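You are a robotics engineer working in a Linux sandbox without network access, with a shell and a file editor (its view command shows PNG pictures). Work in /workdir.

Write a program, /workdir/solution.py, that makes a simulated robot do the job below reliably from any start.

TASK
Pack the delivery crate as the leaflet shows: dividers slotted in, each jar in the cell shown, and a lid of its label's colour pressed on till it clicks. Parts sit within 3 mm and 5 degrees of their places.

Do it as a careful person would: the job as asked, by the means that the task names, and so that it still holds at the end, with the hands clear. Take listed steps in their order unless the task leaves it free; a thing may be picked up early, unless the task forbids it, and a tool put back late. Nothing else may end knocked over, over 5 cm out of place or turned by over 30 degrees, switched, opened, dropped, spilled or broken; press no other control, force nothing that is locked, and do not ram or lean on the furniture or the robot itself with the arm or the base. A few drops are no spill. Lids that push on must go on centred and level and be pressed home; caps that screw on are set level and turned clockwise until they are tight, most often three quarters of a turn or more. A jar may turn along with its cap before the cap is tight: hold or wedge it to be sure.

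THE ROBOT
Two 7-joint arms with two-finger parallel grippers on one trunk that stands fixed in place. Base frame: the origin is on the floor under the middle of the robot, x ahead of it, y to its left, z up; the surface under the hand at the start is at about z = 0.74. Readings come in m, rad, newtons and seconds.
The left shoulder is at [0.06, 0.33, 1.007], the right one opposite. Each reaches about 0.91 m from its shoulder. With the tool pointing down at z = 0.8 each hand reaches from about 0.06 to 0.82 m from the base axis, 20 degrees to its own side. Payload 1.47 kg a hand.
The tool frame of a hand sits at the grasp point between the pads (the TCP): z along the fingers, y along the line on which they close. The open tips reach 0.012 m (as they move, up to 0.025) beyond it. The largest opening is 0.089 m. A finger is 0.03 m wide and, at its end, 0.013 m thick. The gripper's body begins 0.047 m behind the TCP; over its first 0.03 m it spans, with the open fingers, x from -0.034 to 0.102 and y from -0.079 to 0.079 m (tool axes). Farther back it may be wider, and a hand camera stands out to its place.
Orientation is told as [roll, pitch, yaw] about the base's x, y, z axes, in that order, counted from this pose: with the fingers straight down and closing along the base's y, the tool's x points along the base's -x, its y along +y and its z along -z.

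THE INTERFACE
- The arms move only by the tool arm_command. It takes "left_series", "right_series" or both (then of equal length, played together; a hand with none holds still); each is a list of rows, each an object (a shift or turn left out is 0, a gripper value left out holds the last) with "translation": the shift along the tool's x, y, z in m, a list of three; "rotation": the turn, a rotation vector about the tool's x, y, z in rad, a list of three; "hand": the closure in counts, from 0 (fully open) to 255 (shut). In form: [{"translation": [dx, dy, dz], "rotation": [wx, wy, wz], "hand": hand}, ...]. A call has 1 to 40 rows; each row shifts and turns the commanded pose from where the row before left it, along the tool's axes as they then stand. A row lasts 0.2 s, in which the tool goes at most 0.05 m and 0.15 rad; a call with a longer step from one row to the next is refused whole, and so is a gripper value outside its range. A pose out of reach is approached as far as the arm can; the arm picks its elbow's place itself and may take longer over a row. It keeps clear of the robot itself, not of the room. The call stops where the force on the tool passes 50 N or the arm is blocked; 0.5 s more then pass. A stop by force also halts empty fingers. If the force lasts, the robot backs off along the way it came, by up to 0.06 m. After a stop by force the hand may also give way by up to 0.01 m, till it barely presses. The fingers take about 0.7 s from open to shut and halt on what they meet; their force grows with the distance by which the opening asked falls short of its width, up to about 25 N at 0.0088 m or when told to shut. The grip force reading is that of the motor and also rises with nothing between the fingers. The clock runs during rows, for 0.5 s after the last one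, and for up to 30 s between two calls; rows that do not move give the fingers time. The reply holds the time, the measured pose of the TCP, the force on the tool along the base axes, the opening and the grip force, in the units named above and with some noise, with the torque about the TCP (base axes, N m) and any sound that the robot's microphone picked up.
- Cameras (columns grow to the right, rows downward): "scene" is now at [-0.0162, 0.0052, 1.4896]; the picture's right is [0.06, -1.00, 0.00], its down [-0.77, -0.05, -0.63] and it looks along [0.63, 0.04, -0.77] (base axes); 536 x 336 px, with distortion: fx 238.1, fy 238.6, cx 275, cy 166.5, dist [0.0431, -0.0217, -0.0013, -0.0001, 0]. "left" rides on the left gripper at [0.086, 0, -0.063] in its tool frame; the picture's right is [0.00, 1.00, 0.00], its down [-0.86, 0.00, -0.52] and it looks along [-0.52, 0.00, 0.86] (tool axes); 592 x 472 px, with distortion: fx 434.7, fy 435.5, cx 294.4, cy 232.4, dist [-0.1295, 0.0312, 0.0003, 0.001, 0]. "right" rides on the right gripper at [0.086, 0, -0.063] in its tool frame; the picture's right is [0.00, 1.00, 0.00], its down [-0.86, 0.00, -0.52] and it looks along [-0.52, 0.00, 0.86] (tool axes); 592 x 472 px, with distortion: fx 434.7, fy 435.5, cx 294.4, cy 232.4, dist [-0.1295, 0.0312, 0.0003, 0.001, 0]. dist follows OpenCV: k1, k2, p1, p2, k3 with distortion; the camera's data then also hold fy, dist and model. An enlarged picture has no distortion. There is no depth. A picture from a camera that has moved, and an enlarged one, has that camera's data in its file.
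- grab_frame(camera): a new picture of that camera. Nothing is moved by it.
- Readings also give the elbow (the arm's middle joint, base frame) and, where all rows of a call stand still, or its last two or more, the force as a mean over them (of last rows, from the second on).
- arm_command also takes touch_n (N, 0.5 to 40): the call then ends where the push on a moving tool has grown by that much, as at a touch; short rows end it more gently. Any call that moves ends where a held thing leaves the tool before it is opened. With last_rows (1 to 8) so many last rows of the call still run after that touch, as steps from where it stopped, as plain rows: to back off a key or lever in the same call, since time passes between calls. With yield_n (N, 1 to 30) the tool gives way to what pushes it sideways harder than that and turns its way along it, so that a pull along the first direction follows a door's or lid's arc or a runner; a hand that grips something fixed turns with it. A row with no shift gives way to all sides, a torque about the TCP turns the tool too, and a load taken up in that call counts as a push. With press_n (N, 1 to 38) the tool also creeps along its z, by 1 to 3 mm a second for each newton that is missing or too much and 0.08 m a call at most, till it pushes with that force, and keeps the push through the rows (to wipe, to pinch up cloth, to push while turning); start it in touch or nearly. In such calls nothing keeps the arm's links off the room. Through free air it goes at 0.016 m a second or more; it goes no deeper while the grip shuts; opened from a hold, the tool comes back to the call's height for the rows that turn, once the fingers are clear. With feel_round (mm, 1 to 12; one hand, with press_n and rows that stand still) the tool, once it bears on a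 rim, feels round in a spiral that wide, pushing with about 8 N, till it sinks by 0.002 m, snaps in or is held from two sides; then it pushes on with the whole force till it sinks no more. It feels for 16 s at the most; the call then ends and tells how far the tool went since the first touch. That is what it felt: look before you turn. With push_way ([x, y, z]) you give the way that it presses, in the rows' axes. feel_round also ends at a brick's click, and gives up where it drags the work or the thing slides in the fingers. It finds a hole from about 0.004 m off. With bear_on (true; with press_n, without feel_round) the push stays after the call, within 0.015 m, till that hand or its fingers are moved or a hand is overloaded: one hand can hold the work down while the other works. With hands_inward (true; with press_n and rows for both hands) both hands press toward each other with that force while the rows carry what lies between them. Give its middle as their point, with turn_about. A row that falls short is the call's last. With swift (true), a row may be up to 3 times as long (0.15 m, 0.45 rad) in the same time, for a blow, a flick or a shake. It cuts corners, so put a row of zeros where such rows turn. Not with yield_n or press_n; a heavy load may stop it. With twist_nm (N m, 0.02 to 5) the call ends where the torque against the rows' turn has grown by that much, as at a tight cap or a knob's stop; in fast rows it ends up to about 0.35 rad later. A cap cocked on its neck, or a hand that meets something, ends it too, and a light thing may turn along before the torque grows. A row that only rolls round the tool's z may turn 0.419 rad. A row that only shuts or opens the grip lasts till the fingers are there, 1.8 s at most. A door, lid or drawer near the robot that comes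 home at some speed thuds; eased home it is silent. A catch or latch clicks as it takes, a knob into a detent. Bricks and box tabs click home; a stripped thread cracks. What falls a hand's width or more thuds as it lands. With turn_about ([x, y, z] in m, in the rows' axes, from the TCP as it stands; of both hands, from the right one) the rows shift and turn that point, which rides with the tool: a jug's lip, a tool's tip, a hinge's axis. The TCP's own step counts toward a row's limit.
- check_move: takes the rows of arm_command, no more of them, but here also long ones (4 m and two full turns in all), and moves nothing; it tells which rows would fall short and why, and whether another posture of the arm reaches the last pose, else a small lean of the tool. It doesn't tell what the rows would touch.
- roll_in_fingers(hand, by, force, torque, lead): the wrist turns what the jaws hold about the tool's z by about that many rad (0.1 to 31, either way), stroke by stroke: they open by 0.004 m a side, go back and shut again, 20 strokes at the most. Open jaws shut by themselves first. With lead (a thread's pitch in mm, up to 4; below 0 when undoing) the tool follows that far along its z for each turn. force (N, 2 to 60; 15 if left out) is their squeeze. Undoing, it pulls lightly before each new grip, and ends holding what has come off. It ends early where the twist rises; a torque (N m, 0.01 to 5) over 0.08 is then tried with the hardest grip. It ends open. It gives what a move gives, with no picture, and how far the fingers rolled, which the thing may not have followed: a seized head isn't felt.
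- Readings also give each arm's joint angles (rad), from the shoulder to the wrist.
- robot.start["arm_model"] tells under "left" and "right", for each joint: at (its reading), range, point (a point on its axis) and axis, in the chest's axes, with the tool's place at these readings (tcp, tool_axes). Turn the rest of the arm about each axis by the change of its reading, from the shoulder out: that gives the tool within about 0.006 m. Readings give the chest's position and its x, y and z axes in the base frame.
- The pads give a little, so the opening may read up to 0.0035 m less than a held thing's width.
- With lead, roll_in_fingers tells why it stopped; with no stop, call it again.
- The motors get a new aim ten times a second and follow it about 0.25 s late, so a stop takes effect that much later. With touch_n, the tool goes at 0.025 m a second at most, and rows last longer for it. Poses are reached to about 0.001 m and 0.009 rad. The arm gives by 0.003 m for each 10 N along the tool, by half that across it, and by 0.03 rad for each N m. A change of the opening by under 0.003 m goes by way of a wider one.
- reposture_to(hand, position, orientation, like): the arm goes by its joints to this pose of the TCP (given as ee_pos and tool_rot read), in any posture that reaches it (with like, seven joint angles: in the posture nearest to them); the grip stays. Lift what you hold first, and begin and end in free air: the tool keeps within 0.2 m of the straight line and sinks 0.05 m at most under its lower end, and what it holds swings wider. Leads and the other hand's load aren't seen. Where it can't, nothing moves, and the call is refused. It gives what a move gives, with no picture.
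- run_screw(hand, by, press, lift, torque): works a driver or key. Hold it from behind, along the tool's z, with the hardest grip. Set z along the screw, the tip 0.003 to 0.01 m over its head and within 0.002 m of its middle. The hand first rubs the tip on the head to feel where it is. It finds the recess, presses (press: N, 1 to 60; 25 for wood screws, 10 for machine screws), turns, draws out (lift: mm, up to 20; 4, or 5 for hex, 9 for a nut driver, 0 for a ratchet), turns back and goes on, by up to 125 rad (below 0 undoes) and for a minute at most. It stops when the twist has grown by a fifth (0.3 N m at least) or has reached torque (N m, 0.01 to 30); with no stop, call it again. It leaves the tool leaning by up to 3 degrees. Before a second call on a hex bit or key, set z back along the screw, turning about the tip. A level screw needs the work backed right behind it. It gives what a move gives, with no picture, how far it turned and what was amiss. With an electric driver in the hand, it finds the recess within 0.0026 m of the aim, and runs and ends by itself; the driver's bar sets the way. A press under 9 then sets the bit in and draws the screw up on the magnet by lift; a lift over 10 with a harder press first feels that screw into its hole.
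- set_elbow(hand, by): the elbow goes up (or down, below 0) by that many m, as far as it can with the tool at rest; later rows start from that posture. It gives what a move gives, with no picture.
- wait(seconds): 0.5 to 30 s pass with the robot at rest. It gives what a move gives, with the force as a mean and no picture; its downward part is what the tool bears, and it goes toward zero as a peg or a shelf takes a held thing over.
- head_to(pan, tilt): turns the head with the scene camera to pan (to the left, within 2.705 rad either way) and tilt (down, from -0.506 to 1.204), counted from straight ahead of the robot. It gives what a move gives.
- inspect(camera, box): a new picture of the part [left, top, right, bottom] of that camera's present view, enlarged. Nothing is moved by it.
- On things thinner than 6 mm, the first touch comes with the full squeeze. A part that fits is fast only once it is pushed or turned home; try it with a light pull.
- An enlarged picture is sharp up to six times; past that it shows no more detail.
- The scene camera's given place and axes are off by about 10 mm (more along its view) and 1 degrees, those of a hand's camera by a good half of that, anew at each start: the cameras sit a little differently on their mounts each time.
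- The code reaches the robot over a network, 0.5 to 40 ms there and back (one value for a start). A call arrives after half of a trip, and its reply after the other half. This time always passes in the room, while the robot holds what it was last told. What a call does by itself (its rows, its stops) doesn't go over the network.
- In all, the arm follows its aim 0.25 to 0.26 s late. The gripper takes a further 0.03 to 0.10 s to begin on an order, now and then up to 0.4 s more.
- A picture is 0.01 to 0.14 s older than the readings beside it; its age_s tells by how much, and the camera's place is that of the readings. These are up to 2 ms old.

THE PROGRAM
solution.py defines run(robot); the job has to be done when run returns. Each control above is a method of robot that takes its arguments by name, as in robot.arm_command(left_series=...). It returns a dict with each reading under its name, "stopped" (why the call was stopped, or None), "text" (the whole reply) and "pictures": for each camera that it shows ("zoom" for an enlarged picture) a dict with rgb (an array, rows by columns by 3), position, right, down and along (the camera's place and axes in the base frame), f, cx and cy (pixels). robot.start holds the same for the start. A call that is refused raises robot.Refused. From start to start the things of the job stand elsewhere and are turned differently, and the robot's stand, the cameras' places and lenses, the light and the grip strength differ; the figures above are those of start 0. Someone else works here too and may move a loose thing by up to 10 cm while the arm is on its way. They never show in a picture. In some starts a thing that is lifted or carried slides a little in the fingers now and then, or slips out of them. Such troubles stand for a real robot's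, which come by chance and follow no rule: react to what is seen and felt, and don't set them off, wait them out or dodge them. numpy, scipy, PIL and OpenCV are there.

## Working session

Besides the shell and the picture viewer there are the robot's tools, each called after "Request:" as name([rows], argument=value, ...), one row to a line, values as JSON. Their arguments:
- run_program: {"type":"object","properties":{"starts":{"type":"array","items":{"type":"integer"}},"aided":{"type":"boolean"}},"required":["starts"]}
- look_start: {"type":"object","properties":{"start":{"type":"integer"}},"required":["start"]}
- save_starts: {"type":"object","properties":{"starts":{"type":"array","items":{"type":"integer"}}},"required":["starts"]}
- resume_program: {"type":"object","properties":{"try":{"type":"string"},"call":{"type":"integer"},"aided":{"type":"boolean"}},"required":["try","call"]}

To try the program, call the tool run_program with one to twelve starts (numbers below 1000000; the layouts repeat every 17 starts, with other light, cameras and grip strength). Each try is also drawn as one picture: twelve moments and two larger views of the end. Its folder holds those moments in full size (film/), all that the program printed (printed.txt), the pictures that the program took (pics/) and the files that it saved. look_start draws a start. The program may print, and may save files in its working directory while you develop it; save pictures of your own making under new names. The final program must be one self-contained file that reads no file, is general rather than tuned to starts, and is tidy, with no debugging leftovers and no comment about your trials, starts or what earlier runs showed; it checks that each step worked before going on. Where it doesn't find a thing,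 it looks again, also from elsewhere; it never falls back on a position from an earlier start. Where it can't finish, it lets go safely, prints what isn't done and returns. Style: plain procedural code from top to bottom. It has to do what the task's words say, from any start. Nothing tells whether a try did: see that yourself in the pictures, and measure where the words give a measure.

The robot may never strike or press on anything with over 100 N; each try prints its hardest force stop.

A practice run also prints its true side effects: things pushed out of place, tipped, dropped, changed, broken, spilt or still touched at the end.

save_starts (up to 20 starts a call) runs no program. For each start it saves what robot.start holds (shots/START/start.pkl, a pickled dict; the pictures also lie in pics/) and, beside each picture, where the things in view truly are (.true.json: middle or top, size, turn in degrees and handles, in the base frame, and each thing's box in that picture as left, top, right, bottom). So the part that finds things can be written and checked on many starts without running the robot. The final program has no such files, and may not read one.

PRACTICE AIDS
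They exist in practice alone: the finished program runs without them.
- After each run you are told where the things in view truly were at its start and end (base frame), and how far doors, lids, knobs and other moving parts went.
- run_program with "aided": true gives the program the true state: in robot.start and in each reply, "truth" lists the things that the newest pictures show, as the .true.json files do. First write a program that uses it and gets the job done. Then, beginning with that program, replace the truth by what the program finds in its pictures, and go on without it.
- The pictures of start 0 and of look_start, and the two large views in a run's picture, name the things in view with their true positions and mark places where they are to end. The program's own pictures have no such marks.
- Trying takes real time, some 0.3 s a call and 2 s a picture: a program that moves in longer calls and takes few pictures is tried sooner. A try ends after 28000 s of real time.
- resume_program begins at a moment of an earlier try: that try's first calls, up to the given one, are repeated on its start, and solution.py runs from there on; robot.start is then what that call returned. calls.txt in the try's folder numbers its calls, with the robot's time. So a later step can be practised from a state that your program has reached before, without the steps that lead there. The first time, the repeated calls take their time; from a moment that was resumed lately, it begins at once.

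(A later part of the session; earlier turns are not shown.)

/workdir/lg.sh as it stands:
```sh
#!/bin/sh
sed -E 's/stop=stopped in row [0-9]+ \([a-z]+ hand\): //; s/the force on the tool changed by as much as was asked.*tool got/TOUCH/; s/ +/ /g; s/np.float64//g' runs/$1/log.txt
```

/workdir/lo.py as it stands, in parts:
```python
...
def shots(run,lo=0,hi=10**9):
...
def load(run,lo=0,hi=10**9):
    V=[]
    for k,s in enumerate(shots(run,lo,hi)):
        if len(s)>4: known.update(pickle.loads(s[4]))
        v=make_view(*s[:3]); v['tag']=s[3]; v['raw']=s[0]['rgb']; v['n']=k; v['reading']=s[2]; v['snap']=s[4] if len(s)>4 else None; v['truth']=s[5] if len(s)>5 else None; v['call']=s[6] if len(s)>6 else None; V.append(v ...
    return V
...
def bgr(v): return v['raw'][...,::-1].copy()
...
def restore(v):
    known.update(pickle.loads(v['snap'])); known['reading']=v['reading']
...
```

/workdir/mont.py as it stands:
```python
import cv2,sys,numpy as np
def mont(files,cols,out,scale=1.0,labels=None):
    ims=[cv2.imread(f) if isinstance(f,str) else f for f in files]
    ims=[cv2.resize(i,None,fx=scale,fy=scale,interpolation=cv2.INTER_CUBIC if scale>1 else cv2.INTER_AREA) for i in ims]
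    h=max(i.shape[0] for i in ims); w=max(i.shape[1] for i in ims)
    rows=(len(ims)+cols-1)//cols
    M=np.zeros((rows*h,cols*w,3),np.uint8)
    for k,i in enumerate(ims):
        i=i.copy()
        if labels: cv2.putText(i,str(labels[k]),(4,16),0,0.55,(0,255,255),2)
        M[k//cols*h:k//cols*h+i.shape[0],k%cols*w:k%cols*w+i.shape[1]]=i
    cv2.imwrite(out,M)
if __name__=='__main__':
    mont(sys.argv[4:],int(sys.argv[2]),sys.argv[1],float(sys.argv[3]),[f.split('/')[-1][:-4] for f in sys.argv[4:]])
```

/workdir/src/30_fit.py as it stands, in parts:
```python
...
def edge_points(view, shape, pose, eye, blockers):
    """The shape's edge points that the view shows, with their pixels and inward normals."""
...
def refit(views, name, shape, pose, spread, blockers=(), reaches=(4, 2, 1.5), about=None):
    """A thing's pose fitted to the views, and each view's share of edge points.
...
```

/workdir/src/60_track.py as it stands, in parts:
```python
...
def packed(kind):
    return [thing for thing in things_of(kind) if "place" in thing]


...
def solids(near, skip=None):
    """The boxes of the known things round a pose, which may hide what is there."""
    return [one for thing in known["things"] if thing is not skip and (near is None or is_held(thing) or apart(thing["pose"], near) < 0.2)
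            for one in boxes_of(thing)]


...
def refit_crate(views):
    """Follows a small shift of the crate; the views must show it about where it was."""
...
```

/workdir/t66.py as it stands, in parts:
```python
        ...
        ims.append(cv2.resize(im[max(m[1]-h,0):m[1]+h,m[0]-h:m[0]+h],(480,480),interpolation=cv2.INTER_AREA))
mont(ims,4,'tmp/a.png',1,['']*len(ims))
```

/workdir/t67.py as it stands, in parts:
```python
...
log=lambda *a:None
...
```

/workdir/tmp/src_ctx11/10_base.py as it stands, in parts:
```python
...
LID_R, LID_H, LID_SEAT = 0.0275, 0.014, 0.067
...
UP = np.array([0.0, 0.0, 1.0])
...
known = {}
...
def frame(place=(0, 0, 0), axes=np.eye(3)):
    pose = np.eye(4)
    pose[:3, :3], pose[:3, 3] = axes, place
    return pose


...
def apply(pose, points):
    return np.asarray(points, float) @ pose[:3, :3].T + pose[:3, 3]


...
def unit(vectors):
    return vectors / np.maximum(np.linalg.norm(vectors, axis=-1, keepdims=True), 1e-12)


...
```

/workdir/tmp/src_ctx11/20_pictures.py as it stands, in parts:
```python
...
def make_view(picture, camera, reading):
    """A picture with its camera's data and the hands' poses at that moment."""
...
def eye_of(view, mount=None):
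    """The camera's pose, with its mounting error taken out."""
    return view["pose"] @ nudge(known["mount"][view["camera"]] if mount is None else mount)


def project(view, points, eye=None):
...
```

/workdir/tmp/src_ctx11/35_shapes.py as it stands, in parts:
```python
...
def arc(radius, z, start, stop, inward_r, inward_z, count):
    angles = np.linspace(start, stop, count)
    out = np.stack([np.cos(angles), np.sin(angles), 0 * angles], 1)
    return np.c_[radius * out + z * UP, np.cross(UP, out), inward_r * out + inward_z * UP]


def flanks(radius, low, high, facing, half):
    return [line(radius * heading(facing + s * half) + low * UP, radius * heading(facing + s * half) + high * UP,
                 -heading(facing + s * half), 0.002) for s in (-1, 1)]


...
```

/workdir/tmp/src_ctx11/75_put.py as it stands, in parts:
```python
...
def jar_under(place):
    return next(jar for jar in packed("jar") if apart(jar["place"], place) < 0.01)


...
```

View /workdir/runs/023_start524/film.png

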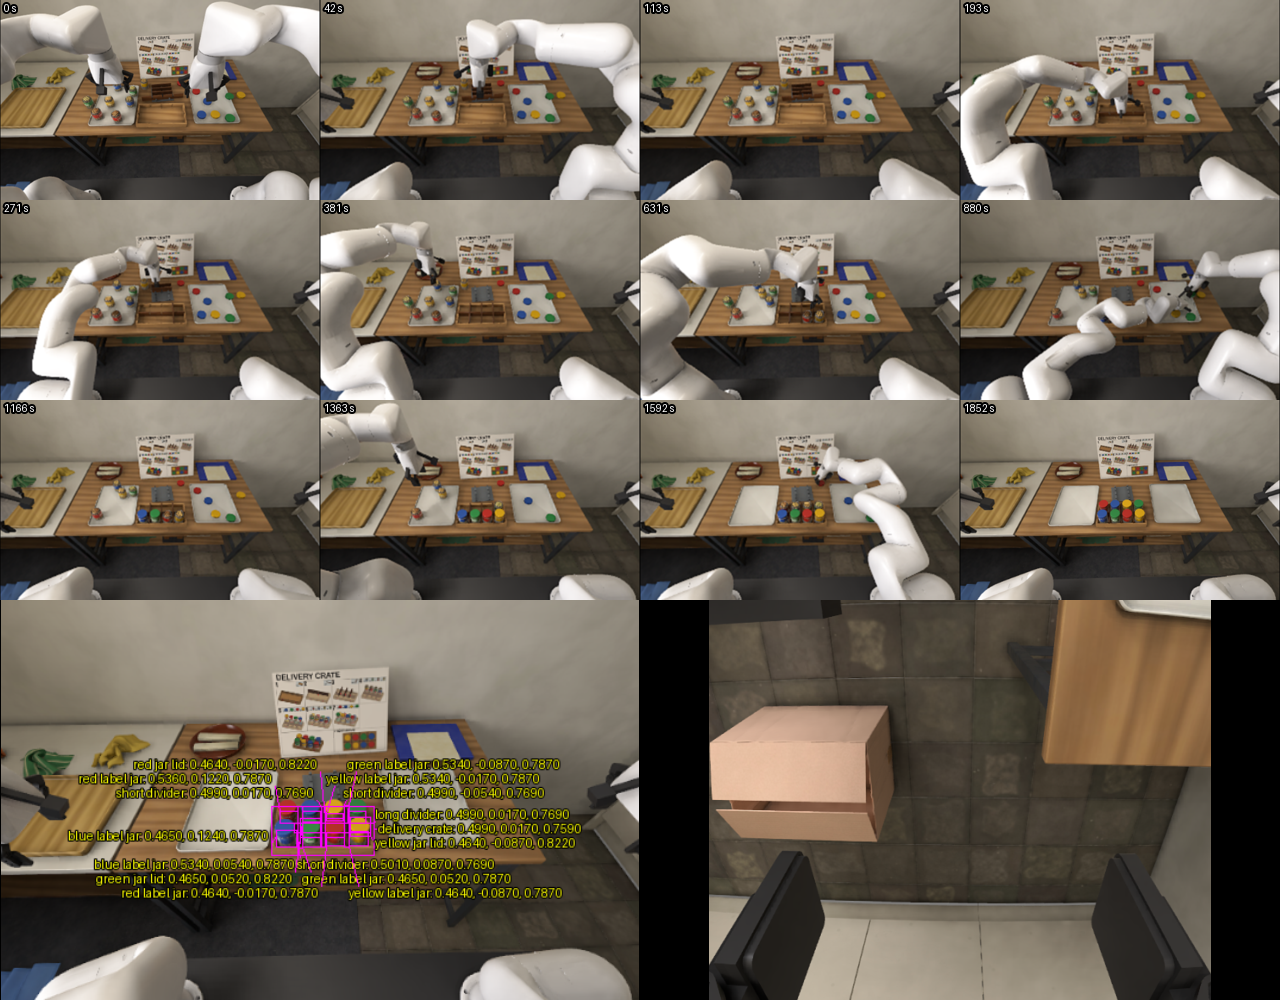

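```bash
cd /workdir && cat t65.py; for r in 511 512 514 516 520 522; do echo == $r; ./lg.sh 023_start$r | grep -B9 -A14 "catches on" | grep -vE "found |tray |  crate|moved" | cut -c1-150; done | head -150
```

```text
import re,glob,numpy as np
np.set_printoptions(precision=1,suppress=True,linewidth=200)
num=lambda s:np.array([float(x) for x in re.search(r'\[([^\]]*)\]',s)[1].split()])
for r in sorted(glob.glob('runs/02[01]_*')):
    L=open(r+'/log.txt').read().split('\n'); out=[]
    for i,l in enumerate(L):
        if re.search(r'press (12|24) ',l) and 'PLACED lid' in ''.join(L[i+1:i+6]):
            t=[x for x in L[i+1:i+6] if 'thing lid' in x]
            if not t or 'press' in L[i+1]: continue
            e=num(t[0])[:2]; out.append('(%4.1f %4.1f)'%tuple(e))
    print(r[-3:],*out, 'catches',sum('catches' in l for l in L),'presses',sum('press [' in l for l in L))
== 511
1309.5 #665 grasp lid green right [ 579.66 -259.28 766.9 ] lean 0 yaw -270 room 8.0
1317.4 #669 thing lid [-0.12 -1.19 0.69 -0.01 0.05 -0. ] [0.89] z 744.1
1324.7 #673 shut [-0.66 1.05 0. ] stop=None F=[0.26, -0.04, 0.11] T=[0.01, 0.02, 0.01] w=54.5 g=28 
1334.1 #677 short [ 1. -4.07 -2.42 0.09 -0.05 -0.09] [0.382, 0.459, 0.407, 1.738, -0.211, 0.988, 1.653]
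1335.7 #680 held [ 0.03 0.21 1.1 0.86 -0.01 0. ] [0.9]
1335.7 #680 crate [ 0.24 0.04 -0.1 ] [0.74 0.92]
1343.1 #684 press [0. 0.] [ 0.33 0.86 10.21 0.15 0.15 0.01] 0.01, 0.02, 0.03] w=54.5 g=27 
1349.1 #690 press [0. 0.] [-0.17 0.46 10.21 0.15 -0.26 0.02] .0, -0.01, -0.03] w=54.5 g=28 
1350.2 #691 TROUBLE the lid catches on the jar's rim None 
1357.0 #694 short [-3.58 1.38 4.62 -0.28 0.28 -0.12] [-0.18, -0.143, -0.054, 2.299, -0.023, 0.97, 0.567]
1358.5 #696 crate [0.03 0.18 0.02] [0.87]
1363.3 #699 crate [-0.17 -0.14 0.05] [0.87 0.9 ]
1363.3 #699 thing jar [ 0.1 -0.21 0.01 -0. 0. 0. ] [0.58 0.69] z 748.0
1373.6 #702 short [ 1.5 2.28 -4.4 0.03 -0.05 0.22] [0.424, 0.475, 0.375, 1.717, -0.22, 0.991, 1.663]
1375.1 #705 held [-0.13 -0.18 -0.07 -0.14 0.01 -0. ] [0.88]
1375.1 #705 crate [ 0.14 -0.04 -0.08] [0.64 0.92]
1384.6 #712 press [0. 0.] [-0.13 0.06 9.9 -0.03 -0.01 0.34] 0.03, 0.05, 0.01] w=54.5 g=27 
1392.6 #718 press [0. 0.] [ 0.87 -0.54 0.6 -0.11 0.07 -0.18] w=54.5 g=27 {'heard': 'snap'}
1394.0 #719 press 12 [0.57 0.06 0.4 ] .04, 0.01, -0.01] w=54.5 g=28 
1401.8 #725 crate [ 0.08 -0.04 -0. ] [0.79 0.91]
1401.8 #725 thing lid [-0.48 -0.34 0.04 -0. -0. -0. ] [0.89 0.43] z 815.0
1401.8 #725 PLACED lid green [ 0.4 1.37 0.15 -0. 0. ] 1.4 0.0
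== 512
1205.9 #627 grasp lid yellow right [ 481.35 -520.42 764.24] lean 0 yaw -135 room 8.0
1214.3 #631 thing lid [-0.19 -0.04 -0.06 -0.1 0.28 0. ] [0.9] z 740.7
1221.6 #635 shut [ 0.51 -0.55 -0.41] stop=None F=[0.18, 0.04, -0.08] T=[0.0, 0.0, 0.01] w=54.8 g=28 
1231.0 #640 held [-0.38 -0.71 -1.32 -0.88 0.88 0. ] [0.87]
1231.0 #640 crate [-0.05 0. 0.05] [0.56 0.9 ]
1240.9 #647 press [0. 0.] [ 0.35 0.55 9.73 -0.02 0.42 -0.09] 0.01, 0.02, 0.01] w=54.8 g=28 
1245.2 #650 press [0. 0.] [-0.35 0.25 9.23 -0.07 -0.11 -0.1 ] 0.04, 0.01, 0.01] w=54.8 g=28 
1246.3 #651 TROUBLE the lid catches on the jar's rim None 
1251.5 #654 crate [0.12 0.14 0.04] [0.85]
1257.0 #657 crate [-0.54 -0.15 -0.02] [0.94 0.9 ]
1257.0 #657 thing jar [ 0.29 0.41 0.03 -0. 0. 0. ] [0.74 0.83] z 748.1
1268.0 #660 short [ 0.29 2.26 2.2 0.18 -0.03 0.12] [0.438, 0.349, 0.307, 1.866, -0.126, 0.925, 0.028]
1269.5 #663 held [ 0.12 -0.06 0.32 0.08 -0.08 0. ] [0.87]
1269.5 #663 crate [ 0.44 0.02 -0.03] [0.58 0.9 ]
1277.0 #667 press [0. 0.] [-0.08 -0.18 9.46 -0.22 -0.01 0.07] .02, 0.01, -0.02] w=54.8 g=28 
1281.1 #670 press [0. 0.] [ 0.32 0.32 10.06 -0.22 -0.09 0.13] 0.0, 0.02, -0.01] w=54.8 g=28 
1285.7 #674 press [0. 0.] [ 0.92 0.12 10.56 -0.26 -0.05 0.07] .01, -0.03, 0.05] w=54.8 g=28 
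1290.2 #678 press [-0. 0.] [-0.58 0.42 9.96 0.27 -0.1 0.08] .0, -0.03, -0.04] w=54.8 g=28 
1295.2 #682 press [0. 0.] [ 0.12 1.12 10.06 -0.26 -0.05 0.13] 0.0, 0.03, -0.02] w=54.8 g=28 
1301.3 #685 press [ 0. -0.] [ 0.02 -0.68 0.96 -0.26 -0.05 0.13] .01, 0.02, -0.02] w=54.8 g=28 
1303.9 #686 press 12 [ 0.62 -0.88 -0.14] w=54.8 g=28 {'heard': 'snap'}
1312.6 #692 crate [ 0.11 -0.01 -0.03] [0.85 0.87]
--
1448.9 #757 grasp lid red right [ 708.5 -377.65 765.27] lean 0 yaw -135 room 8.0
1455.6 #759 short [-3.29 1.25 0.11 0.19 0.11 -0.16] [-0.115, 0.698, 0.061, 1.314, -0.04, 1.133, -0.834]
1462.2 #763 thing lid [ 0.26 1.58 1.73 0.07 -0.08 -0. ] [0.91] z 743.5
1469.1 #767 shut [ 0.33 0.43 -0.37] stop=None F=[-0.11, 0.1, -0.07] T=[0.02, 0.01, 0.01] w=54.4 g=28 
1477.6 #772 held [-0.14 -0.19 0.11 -0.48 0.5 -0. ] [0.96]
1477.6 #772 crate [-0.08 0.13 0. ] [0.57 0.92]
1486.8 #779 press [0. 0.] [ 0.08 -0.28 9.27 0.25 -0.03 -0.24] .01, 0.01, -0.01] w=54.4 g=28 
1491.7 #783 press [0. 0.] [ 0.18 -0.38 9.27 0.12 -0.06 0.16] 0.01, 0.0, -0.01] w=54.4 g=28 
1492.8 #784 TROUBLE the lid catches on the jar's rim None 
1497.5 #787 crate [0.11 0.09 0.02] [0.85]
1503.2 #790 crate [-0.34 -0.35 -0.04] [0.92 0.86]
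1503.2 #790 thing jar [ 0.5 0.15 0.04 -0. -0. 0. ] [0.77 0.83] z 748.1
1512.3 #794 held [ 0.24 -0. 0.05 -0.07 0.09 0. ] [0.96]
1512.3 #794 crate [0.28 0.26 0.02] [0.51 0.91]
1519.6 #798 press [0. 0.] [0.43 0.02 9.51 0.05 0.03 0.16] .01, 0.05, -0.04] w=54.4 g=27 
1523.9 #801 press [0. 0.] [ 0.13 -0.28 9.11 0.05 0.03 0.16] 0.01, 0.01, 0.03] w=54.4 g=28 
1528.1 #804 press [0. 0.] [ 0.63 -0.08 9.11 -0.03 0.11 0.16] -0.01, 0.03, 0.0] w=54.4 g=28 
1534.2 #807 press [-0. 0.] [-0.47 0.12 -0.09 0.05 0.03 0.16] w=54.4 g=28 {'heard': 'snap'}
1535.5 #808 press 12 [-0.37 0.32 -0.09] 0.06, 0.05, 0.03] w=54.4 g=28 
1543.8 #814 crate [-0.07 0.02 -0.01] [0.99 0.91]
1543.8 #814 thing lid [ 0.9 0.65 0.01 0. 0. -0. ] [0.85 0.89] z 815.0
1543.8 #814 PLACED lid red [-1.51 0.71 0.09 0. 0. ] 1.7 0.0
1543.8 #814 grasp lid red right [ 472.51 -112.77 838.51] lean 0 yaw -136 room 3.5
== 514
 880.3 #432 thing lid [-0.54 0.92 -0.11 1.71 0.09 0. ] [0.84] z 741.9
 880.3 #432 grasp lid green right [ 518.46 -441.08 765.39] lean 0 yaw -90 room 7.5
 888.8 #436 thing lid [-0.16 0.73 1.4 -1.36 -0.11 -0. ] [0.81] z 743.3
 896.0 #440 shut [-0.21 0.86 -0.49] stop=None F=[-0.09, -0.34, -0.14] T=[0.03, -0.01, 0.01] w=54.8 g=28 
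 904.1 #445 held [-0.07 0.48 0.57 0.48 0.01 -0. ] [0.81]
 904.1 #445 crate [-0.19 -0. 0.01] [0.65 0.89]
 911.8 #450 press [0. 0.] [ 0.08 0.11 9.29 -0.06 -0.04 0.06] 0.01, 0.01, 0.01] w=54.8 g=28 
 916.2 #453 press [0. 0.] [ 0.28 0.01 8.79 -0.06 -0.04 0.06] 01, -0.01, -0.03] w=54.8 g=28 
 917.3 #454 TROUBLE the lid catches on the jar's rim None 
 923.3 #457 short [ 3.38 -0.22 -0.64 0. 0. 0. ] [-0.276, -0.106, 0.04, 2.274, -0.002, 0.97, -1.806]
 924.8 #459 crate [0.05 0.15 0.06] [0.89]
 930.3 #462 crate [-0.4 -0.18 0.01] [0.75 0.88]
 930.3 #462 thing jar [ 0.29 0.41 0.04 -0. 0. 0. ] [0.63 0.76] z 748.1
 937.3 #464 short [-1.9 4.06 -0.35 -0.12 -0.26 -0.16] [-0.253, -0.634, -0.318, 2.332, -0.185, 1.419, -2.059]
 941.8 #468 held [-0.01 0.26 -0.08 0.02 0.01 0. ] [0.89]
 941.8 #468 crate [ 0.49 0.03 -0.06] [0.73 0.9 ]
 950.4 #472 press [0. 0.] [ 0.05 -0.41 0.19 0.25 -0.03 0.05] w=54.8 g=28 {'heard': 'snap'}
 951.8 #473 press 12 [ 0.65 -0.11 -0.11] [0.03, 0.03, 0.0] w=54.8 g=28 
 960.5 #479 crate [-0.05 -0.02 0.04] [0.89 0.9 ]
 960.5 #479 thing lid [-0.36 -0.56 0.06 -0. 0. -0. ] [0.81 0.85] z 815.1
 960.5 #479 PLACED lid green [0.36 1.41 0.14 0. 0. ] 1.5 0.0
 968.2 #481 thing lid [-1.3 -0.18 0.07 2.16 -0.93 -0. ] [0.85] z 742.1
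--
1509.4 #766 grasp lid blue right [ 513.86 -268.73 765.56] lean 0 yaw -270 room 7.1
1515.4 #768 short [ 1.3 2.23 -2.13 -0.05 -0.13 0.1 ] [0.159, 0.086, -0.021, 2.227, 0.002, 0.826, 1.707]
1521.8 #772 thing lid [-0.06 -1.03 1.39 0.34 0.16 -0. ] [0.88] z 743.5
1529.0 #776 shut [ 0.4 -0.94 -0.06] stop=None F=[-0.03, -0.09, 0.2] T=[0.01, -0.02, 0.0] w=54.9 g=28 
1538.0 #780 short [-2.17 -1.79 1.53 -0.01 0.24 -0.33] [0.347, 0.164, 0.18, 2.107, -0.037, 0.874, 1.337]
1539.5 #783 held [ 0.02 -0.24 1.36 0.88 0.01 0. ] [0.72]
1539.5 #783 crate [-0.12 0.01 0.06] [0.52 0.89]
1546.6 #787 press [0. 0.] [ 1.14 -0.5 10.99 -0.19 -0.1 0.07] 0.06, 0.0, -0.02] w=54.9 g=28 
1551.5 #791 press [0. 0.] [ 1.04 0. 10.19 0.25 -0.06 0.08] [0.03, 0.0, 0.01] w=54.9 g=28 
1552.6 #792 TROUBLE the lid catches on the jar's rim None 
1558.6 #795 short [-0.2 4.06 -3.7 -0.16 -0. -0. ] [-0.024, -0.127, -0.199, 2.304, -0.038, 0.948, 0.581]
1560.2 #797 crate [0.06 0.2 0.04] [0.89]
1566.0 #800 crate [-0.68 -0.2 -0.02] [0.9 0.89]
1566.0 #800 thing jar [ 0.36 -0.37 0.02 -0. 0. 0. ] [0.58 0.74] z 748.0
1573.4 #802 short [-0.2 6.66 0.98 0.19 0.06 0.08] [-0.452, -0.593, -0.175, 2.321, -0.101, 1.407, -2.15]
1579.2 #805 short [-1.91 -2.22 2.96 0.33 0.02 -0.06] [0.323, 0.157, 0.208, 2.119, -0.058, 0.86, 1.347]
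1580.8 #808 held [-0.02 0.18 -0.16 0.04 0.02 0. ] [0.87]
1580.8 #808 crate [ 0.63 0.05 -0.02] [0.49 0.89]
1589.7 #812 press [0. 0.] [ 1. 0.07 0.7 -0.1 0.03 -0.01] w=54.9 g=28 {'heard': 'snap'}
1591.0 #813 press 12 [ 0.7 -0.03 0.7 ] 0.01, 0.01, 0.02] w=54.9 g=28 
1598.9 #819 crate [-0.04 -0.08 -0.01] [0.76 0.89]
1598.9 #819 thing lid [ 0. -1.16 0.04 -0. 0. -0. ] [0.76 0.41] z 815.0
1598.9 #819 PLACED lid blue [1.28 0.67 0.13 0. 0. ] 1.5 0.0
1607.8 #821 short [ 1.07 -1.77 4.22 0.18 -0.14 -0.08] [0.183, 0.962, 0.356, 0.808, -0.504, 1.391, -1.614]
== 516
1343.7 #682 thing lid [-1.39 -0.91 0.02 0.54 -0.11 -0. ] [0.89] z 742.0
1343.7 #682 grasp lid red right [ 720.49 -178.42 765.55] lean 0 yaw -143 room 2.4
1354.6 #686 thing lid [-1.24 1.55 1.44 -0.14 -0.61 -0.02] [0.9] z 743.5
1361.7 #690 shut [-0.45 -0.16 0.07] stop=None F=[-0.31, 0.09, -0.2] T=[-0.01, -0.02, 0.03] w=54.7 g=27 
1369.8 #695 held [-0.27 -0.02 0.17 -0.18 0.22 0. ] [0.95]
1369.8 #695 crate [-0.09 0.14 -0. ] [0.44 0.95]
1377.6 #699 press [0. 0.] [-0.2 -0.21 9. 0.11 -0.1 0.13] .03, -0.02, 0.04] w=54.7 g=26 
1381.9 #702 press [0. 0.] [ 0.3 -0.01 9.5 0.19 -0.02 0.13] 0.0, 0.01, -0.02] w=54.7 g=26 
1383.0 #703 TROUBLE the lid catches on the jar's rim None 
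1387.9 #706 crate [-0.03 0.09 0.04] [0.81]
1393.6 #709 crate [-0.18 -0.27 0.02] [0.88 0.84]
1393.6 #709 thing jar [ 0.17 0.07 0.04 -0. -0. 0. ] [0.65 0.78] z 748.1
1403.4 #713 held [ 0.06 0.06 0.39 0.09 -0.12 0. ] [0.97]
1403.4 #713 crate [ 0.22 0.07 -0.05] [0.63 0.94]
1413.0 #717 press [0. 0.] [ 0.01 0.03 -0.1 -0.06 0.17 -0.1 ] w=54.7 g=27 {'heard': 'snap'}
1414.3 #718 press 12 [ 0.51 0.13 -0.1 ] .09, 0.03, -0.03] w=54.7 g=26 
1421.5 #724 crate [ 0.01 0.01 -0.02] [0.86 0.88]
1421.5 #724 thing lid [ 0.82 0.38 0.01 0. -0. -0. ] [0.82 0.5 ] z 815.0
1421.5 #724 PLACED lid red [-0.51 1.67 0.11 0. -0. ] 1.8 0.0
1421.5 #724 grasp lid red right [487.58 -54.49 838.51] lean 0 yaw -135 room 3.3
1433.1 #728 thing lid [-0.39 -0.49 -0. 0. -0. -0. ] [0.86] z 815.0
1440.4 #732 shut [ 0.19 0.06 -0.97] stop=None F=[-0.1, 0.04, -0.07] T=[-0.01, 0.01, 0.04] w=54.9 g=27 
1444.1 #735 down [ 0.15 0.25 0.01 -0.05 -0.05 -0. ] False True ol got F=[0.0, 0.5, -0.7] T=[0.01, 0.03, -0.02] w=54.9 g=27 
== 520
1185.7 #623 thing lid [-0.14 1.89 0.09 1.54 -0.27 -0. ] [0.91] z 742.1
1185.7 #623 grasp lid red right [ 665.86 -344.11 765.59] lean 0 yaw -120 room 8.0
1194.2 #627 thing lid [ 0.78 1.21 1.62 -0.01 -0.67 -0.02] [0.89] z 743.7
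1201.2 #631 shut [-0.27 -0.04 0.75] stop=None F=[-0.02, 0.26, 0.02] T=[0.0, 0.01, 0.02] w=54.3 g=28 
1209.3 #636 held [-0.25 -0.71 -0.4 -1.1 0.65 -0. ] [0.89]
1209.3 #636 crate [0.05 0.05 0.02] [0.59 0.93]
1216.6 #640 press [0. 0.] [ 0.38 0.39 9.23 -0.15 0.06 0.02] 0.01, 0.01, 0.04] w=54.3 g=27 
```

```bash
cd /workdir && cat > t72.py <<'EOF'
import re,glob,numpy as np
np.set_printoptions(precision=2,suppress=True,linewidth=200)
num=lambda s:np.array([float(x) for x in re.search(r'\[([^\]]*)\]',s)[1].split()])
for pat in ('021','023'):
    F=[];P=[];J=[];E=0
    for r in sorted(glob.glob(f'runs/{pat}_*')):
        L=open(r+'/log.txt').read().split('\n')
        sg=-1 if r[-3:] in('524','354') else 1
        F+=[num(l)[:2]*sg for l in L if 'FINAL' in l]; P+=[num(l)[:2]*sg for l in L if 'PLACED lid' in l]; J+=[num(l)[:2]*sg for l in L if 'PLACED jar' in l]
    print(pat,'final',np.mean(F,0),np.std(F,0),'lid',np.mean(P,0),np.std(P,0),len(P),'jar',np.mean(J,0),np.std(J,0),len(J))
EOF
python3 t72.py; sed -i 's/02\[01\]/023/' t65.py; python3 t65.py; ls runs/023_start510; cat t67.py
```

```text
021 final [-0.05  0.73] [0.66 0.65] lid [0.09 0.25] [0.81 0.84] 94 jar [-0.12  0.09] [0.53 0.51] 82
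023 final [-0.44  1.29] [0.66 0.6 ] lid [-0.45  0.67] [0.69 0.63] 135 jar [-0.17  0.13] [0.49 0.47] 98
510 (-0.6 -0.4) (-0.4 -0.7) (-0.2 -0.2) ( 0.5 -0.1) (-0.2  0.0) (-0.2 -0.3) ( 0.1 -0.8) (-0.3 -0.2) catches 0 presses 8
511 (-0.1 -0.1) ( 0.6 -0.2) ( 0.6 -0.1) ( 0.4  0.7) (-0.5 -0.3) (-0.2 -1.1) ( 0.5 -0.4) ( 0.3 -0.1) catches 1 presses 13
512 ( 0.4  0.0) (-0.3  0.1) (-0.3 -0.1) ( 0.1  0.9) (-0.3  0.4) ( 0.1  1.1) ( 0.3 -0.2) ( 0.9  0.7) catches 2 presses 21
513 (-0.3  0.2) (-0.1 -0.5) ( 0.5 -1.1) ( 0.5  0.2) (-0.1 -0.5) (-0.1  0.6) (-0.1 -0.5) ( 0.5 -0.4) catches 0 presses 8
514 (-0.6 -0.0) (-0.3 -0.5) (-0.4 -0.6) ( 0.2  0.1) (-0.0  0.2) ( 1.0  0.3) ( 0.0 -1.2) ( 1.2  0.8) catches 2 presses 14
516 ( 0.8  0.1) (-0.2 -0.3) ( 0.8 -0.1) ( 0.2  0.5) ( 0.3 -0.4) ( 0.3 -0.1) ( 0.4  0.0) ( 0.8  0.4) catches 1 presses 11
518 ( 0.1 -0.6) (-0.3 -0.1) (-0.3  0.1) ( 0.9 -0.4) (-0.3 -0.6) (-0.1 -0.4) ( 0.3 -1.4) ( 0.1  0.1) catches 0 presses 8
520 (-0.2 -0.6) (-0.2 -0.3) (-0.8  0.1) ( 0.8 -0.1) (-1.0 -0.1) ( 0.1  0.3) (-0.2 -0.4) ( 0.5  0.8) catches 1 presses 11
522 (-0.0 -0.1) (-0.0  0.1) (-0.2 -0.7) ( 1.3  0.3) ( 0.0 -0.3) ( 0.9  0.2) (-0.4  0.3) ( 0.2  0.0) catches 1 presses 12
524 (-0.5 -0.1) (-0.9  1.1) (-0.7  0.1) (-0.1 -0.7) ( 0.5 -0.3) (-0.6 -0.3) (-0.0 -0.5) ( 0.4  0.3) catches 0 presses 10
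525 (-0.1 -0.3) (-0.4 -0.5) ( 0.1 -0.5) ( 0.1  0.3) (-0.8  0.3) (-0.4 -0.8) (-0.2 -0.2) ( 0.1 -0.5) catches 0 presses 8
526 (-0.1  0.4) (-0.2 -0.1) (-0.5  0.8) (-0.5  0.4) (-0.3  0.2) (-1.2 -0.3) (-0.6  0.4) ( 1.3  0.8) catches 0 presses 9
calls.txt
film
film.png
log.txt
pics
printed.txt
shots_0074.pkl
shots_0200.pkl
shots_0330.pkl
shots_0460.pkl
shots_0603.pkl
shots_0652.pkl
solution.py
states.pkl
text.txt
exec(open("lo.py").read())
import re
log=lambda *a:None
num=lambda s:np.array([float(x) for x in re.search(r'\[([^\]]*)\]',s)[1].split()])
for run in sorted(glob.glob('runs/021_*'))[int(sys.argv[1])::2]:
    L=open(run+'/log.txt').read().split('\n'); run=run[5:]; out=[]
    for s in shots(run):
        if s[3]!='over' or s[1]=='scene': continue
        known.update(pickle.loads(s[4])); known['reading']=s[2]
        h=known['held']
        if not h or h['thing']['kind']!='lid': continue
        v=make_view(*s[:3]); th=h['thing']; tool=tool_of(h['hand']); pads=tool@frame(UP*0.012)
        refit_held([v]); pose=held_pose()
        p,sh=refit([v],th['colour'],lid_shape,pose,[0.003,0.0003,0.003,0.03,0.03,0.003],solids(pose,th),(3,2,1.5,1.5),pads)
        n=(inverse(tool)@p)[:3,2]
        i=next(i for i,l in enumerate(L) if l and int(l.split('#')[1].split()[0])>s[6] and ('thing lid' in l or 'TROUBLE' in l))
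        np_=sum('press [' in l for l in L[max(0,i-9):i] if int(l.split('#')[1].split()[0])>s[6])
        e=(np.r_[num(L[i])[:2],0]@tool[:3,:3])[:2] if 'thing lid' in L[i] else [np.nan]*2
        print(run[-3:],s[6],th['colour'][:3],'w %.1f'%(s[2][h['hand']+'_width']*1e3),'roll %5.1f'%(n[1]/DEG),'pitch %5.1f'%(n[0]/DEG),'dy %5.2f'%(1e3*(inverse(tool)@p)[1,3]),'sh %.2f'%sh[0],'after %5.1f %5.1f'%tuple(e),'presses',np_,flush=True)
```

```bash
cd /workdir && cat > t73.py <<'EOF'
exec(open("lo.py").read())
run='023_start518'
V=[v for v in load(run,600) if v['tag'] in('end','after')]
ims=[]
for v in V[-4:]:
    restore(v); print(v['tag'],v['camera'],v['call'])
    for lid in packed('lid')[-4:]:
        jar=jar_under(lid['place']); pose=jar['pose']@frame(UP*LID_SEAT)
        c=project(v,apply(pose,UP*0.007)); P=edge_points(v,lid_shape,pose,eye_of(v),solids(pose,lid))[1]
        if len(P)<10: continue
        r=np.abs(P-c).max()*1.3; k=300/(2*r)
        M=np.array([[k,0,150-k*c[0]],[0,k,150-k*c[1]]]); im=cv2.warpAffine(bgr(v),M,(300,300),flags=cv2.INTER_CUBIC)
        for p in (P-c)*k+150: cv2.circle(im,tuple(np.round(p).astype(int)),1,(255,255,255),-1)
        ims.append(im)
while len(ims)%4: ims.append(0*ims[0])
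cv2.imwrite('tmp/a.png',np.vstack([np.hstack(ims[i:i+4]) for i in range(0,len(ims),4)]))
EOF
python3 t73.py
```

```text
end scene 661
end scene 662
after right 664
after scene 665
```

View /workdir/tmp/a.png

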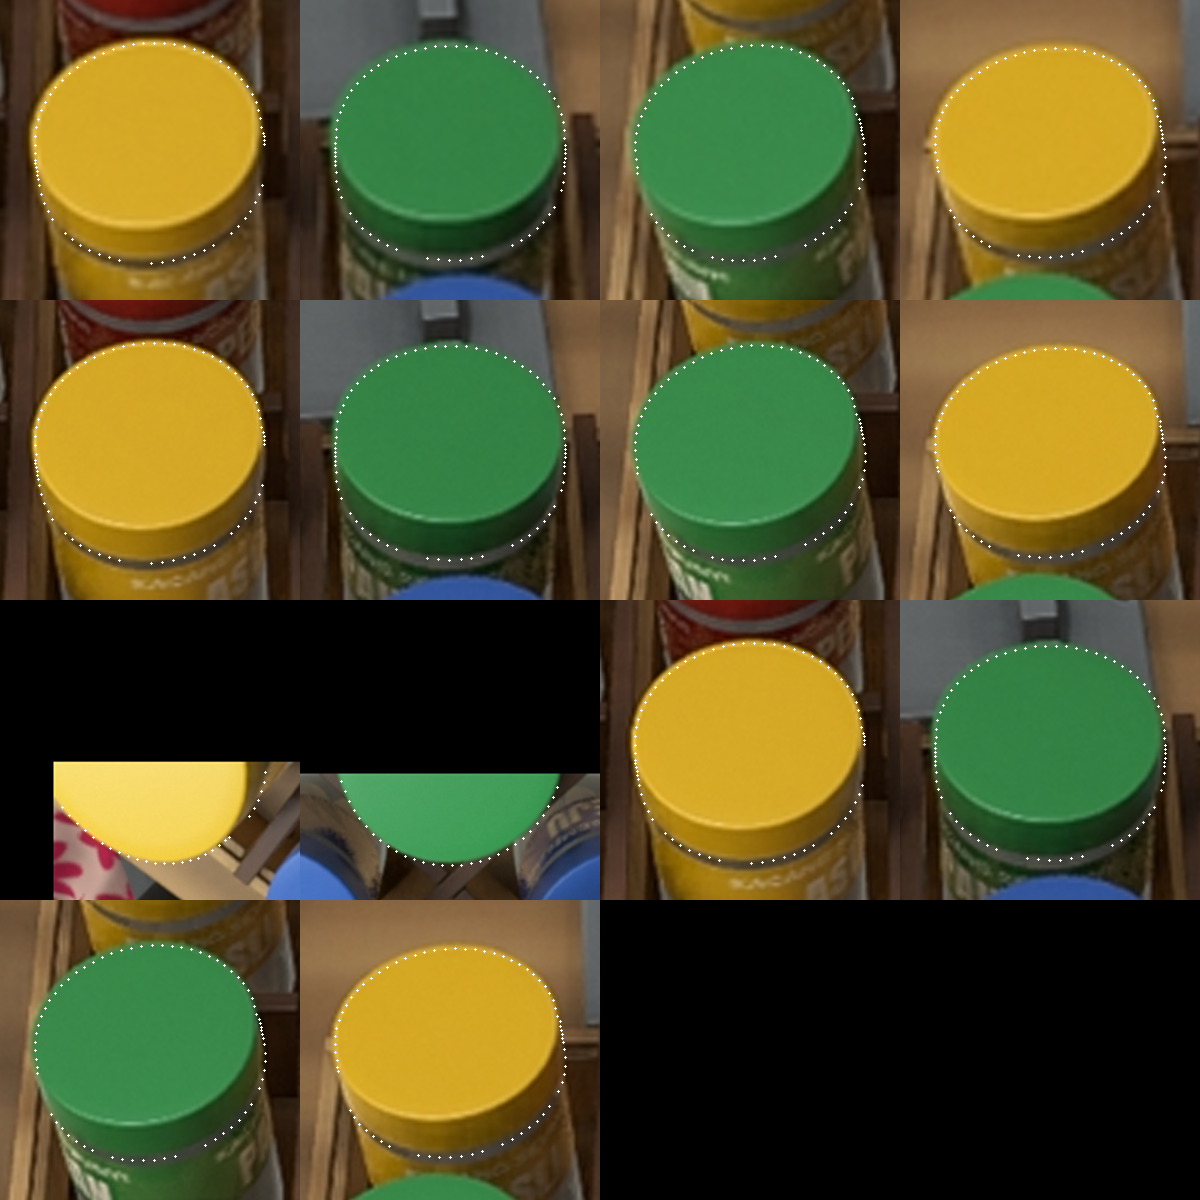

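```bash
cd /workdir && cat > t74.py <<'EOF'
exec(open("lo.py").read())
log=lambda *a:None
def mk(top,low,rl=0):
    def shape(eye):
        facing, half = np.arctan2(eye[1], eye[0]), np.arccos(min(1, LID_R / max(np.hypot(eye[0], eye[1]), 1e-6)))
        edges = [arc(LID_R - top, LID_H - top, facing + half, facing + 2 * np.pi - half, -1, -1, int(70 - 22 * half))]
        if half > 0.3: edges += [arc(LID_R-rl, low, facing - half, facing + half, -1, 1, int(22 * half))]
        return np.vstack(edges + (flanks(LID_R, 0.001, LID_H - 0.001, facing, half) if half > 1.0 else []))
    return shape
opts={'now':(mk(.0004,0),0),'seat+1':(mk(.0004,0),.001),'low1':(mk(.0004,.001),0),'low1.5':(mk(.0004,.0015),0),'low1 s.5':(mk(.0004,.001),0.0005),'t0 low1':(mk(0,.001),0)}
R={k:[] for k in opts}
for run in sorted(glob.glob('runs/023_*')):
    run=run[5:]; S=[s for s in shots(run) if s[3]=='after']; done=set()
    for a,b in zip(S,S[1:]):
        if a[1]=='scene' or b[1]!='scene' or b[6]!=a[6]+1: continue
        known.update(pickle.loads(b[4])); known['reading']=b[2]
        L=[t for t in packed('lid') if tuple(t['place'][:2,3]) not in done]
        if not L or known['held']: continue
        lid=L[0]; done.add(tuple(lid['place'][:2,3])); V=[make_view(*a[:3]),make_view(*b[:3])]
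        refit_crate(V); jar=jar_under(lid['place'])
        for k,(sh,dz) in opts.items():
            p0=jar['pose']@frame(UP*(LID_SEAT+dz)); row=[]
            for W in (V[:1],V[1:],V):
                p,s=refit(W,lid['colour'],sh,p0,[.004,.004,1e-4,1e-4,1e-4,1e-4],solids(p0,lid),(4,3,2,1.5))
                d=(p-p0)[:3,3]*1e3; w=unit((p0[:3,3]-eye_of(W[0])[:3,3])*(1,1,0))
                row+=[d@w,d@np.cross(UP,w),np.mean(s)] if len(W)==1 else [d[0],d[1],np.mean(s)]
            R[k].append(row)
for k in opts: print('%-9s'%k,len(R[k]),'mean',np.mean(R[k],0),'sd',np.std(R[k],0))
EOF
python3 t74.py
```

```text
now       96 mean [-0.24 -0.    0.87  1.23  0.66  0.95  0.51  0.38  0.79] sd [0.66 0.55 0.06 0.59 0.62 0.05 0.48 0.53 0.1 ]
seat+1    96 mean [-0.93  0.01  0.87  0.45  0.66  0.95  0.56  0.64  0.89] sd [0.63 0.52 0.07 0.57 0.61 0.04 0.56 0.56 0.05]
low1      96 mean [-0.42  0.    0.87  1.07  0.69  0.94  0.58  0.49  0.85] sd [0.7  0.55 0.07 0.65 0.64 0.05 0.53 0.53 0.09]
low1.5    96 mean [-0.49 -0.    0.84  1.02  0.71  0.92  0.58  0.56  0.85] sd [0.72 0.54 0.07 0.68 0.65 0.06 0.57 0.55 0.08]
low1 s.5  96 mean [-0.8   0.01  0.89  0.64  0.68  0.95  0.56  0.63  0.9 ] sd [0.67 0.53 0.06 0.64 0.63 0.04 0.57 0.56 0.05]
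t0 low1   96 mean [-0.94  0.02  0.88  0.44  0.65  0.95  0.57  0.62  0.9 ] sd [0.64 0.52 0.07 0.57 0.61 0.04 0.56 0.56 0.05]
```

```bash
cd /workdir && cat > t75.py <<'EOF'
exec(open("lo.py").read())
import re
T={510:'499 -60 465 -25 464 -164 464 46 534 -165 534 -95 533 46 465 -95 534 -24',
511:'520 -50 485 -16 555 -15 486 54 556 -155 555 -85 555 56 486 -86 485 -155',
512:'508 -9 544 96 472 -113 475 96 542 -114 544 -44 474 27 473 -43 544 27',
513:'505 39 536 146 539 77 465 143 545 -63 541 6 469 73 471 4 473 -67',
514:'520 -50 555 57 555 -14 484 56 554 -154 556 -85 486 -14 485 -85 485 -154',
516:'520 50 484 85 556 86 486 156 486 15 555 15 555 156 555 -55 486 -55',
518:'470 0 436 35 436 -105 436 106 436 -35 506 -34 507 105 506 -105 506 35',
520:'457 -103 506 -3 409 -202 488 -142 418 -133 435 6 426 -63 479 -211 496 -72',
522:'513 -54 480 -18 549 -19 548 -89 545 -160 479 52 550 51 478 -88 476 -158',
524:'499 17 534 -17 536 122 534 -87 534 54 465 52 464 -87 465 124 464 -17',
525:'494 -56 459 -22 528 -21 457 50 460 -91 530 -90 528 50 531 -160 460 -162',
526:'453 -1 483 107 487 37 413 103 493 -104 490 -33 416 32 420 -38 423 -107'}
A=[];B=[];C=[];E=[]
for k,t in T.items():
    t=np.array(t.split(),float).reshape(-1,2); run=f'023_start{k}'
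    last=int(sorted(glob.glob(f'runs/{run}/shots_*'))[-1][-8:-4])
    s=[s for s in shots(run,last-40) if s[3]=='end'][0]; known.update(pickle.loads(s[4])); c=known['crate']['pose']
    C.append(c[:2,3]*1e3-t[0])
    for lid in packed('lid'):
        tt=t[1+np.linalg.norm(t[1:]-lid['pose'][:2,3]*1e3,axis=1).argmin()]
        A.append(lid['pose'][:2,3]*1e3-tt); B.append(jar_under(lid['place'])['pose'][:2,3]*1e3-tt)
        E.append(tt-t[0]-(c[:3,:3]@lid['place'][:3,3])[:2]*1e3)
for n,x in (('lid-truth',A),('jar-truth',B),('crate-truth',C),('true misplacement',E)): print(n,np.mean(x,0),np.std(x,0),np.sort(np.linalg.norm(x,axis=1))[-4:])
EOF
python3 t75.py
```

```text
lid-truth [ 0.12 -0.38] [0.58 0.68] [1.63 1.69 1.79 1.8 ]
jar-truth [-0.25 -0.5 ] [0.65 0.92] [2.07 2.14 2.36 2.76]
crate-truth [-0.09 -0.16] [0.52 0.4 ] [0.78 0.79 0.86 1.16]
true misplacement [0.28 0.49] [0.66 0.63] [1.71 1.92 2.05 2.38]
```

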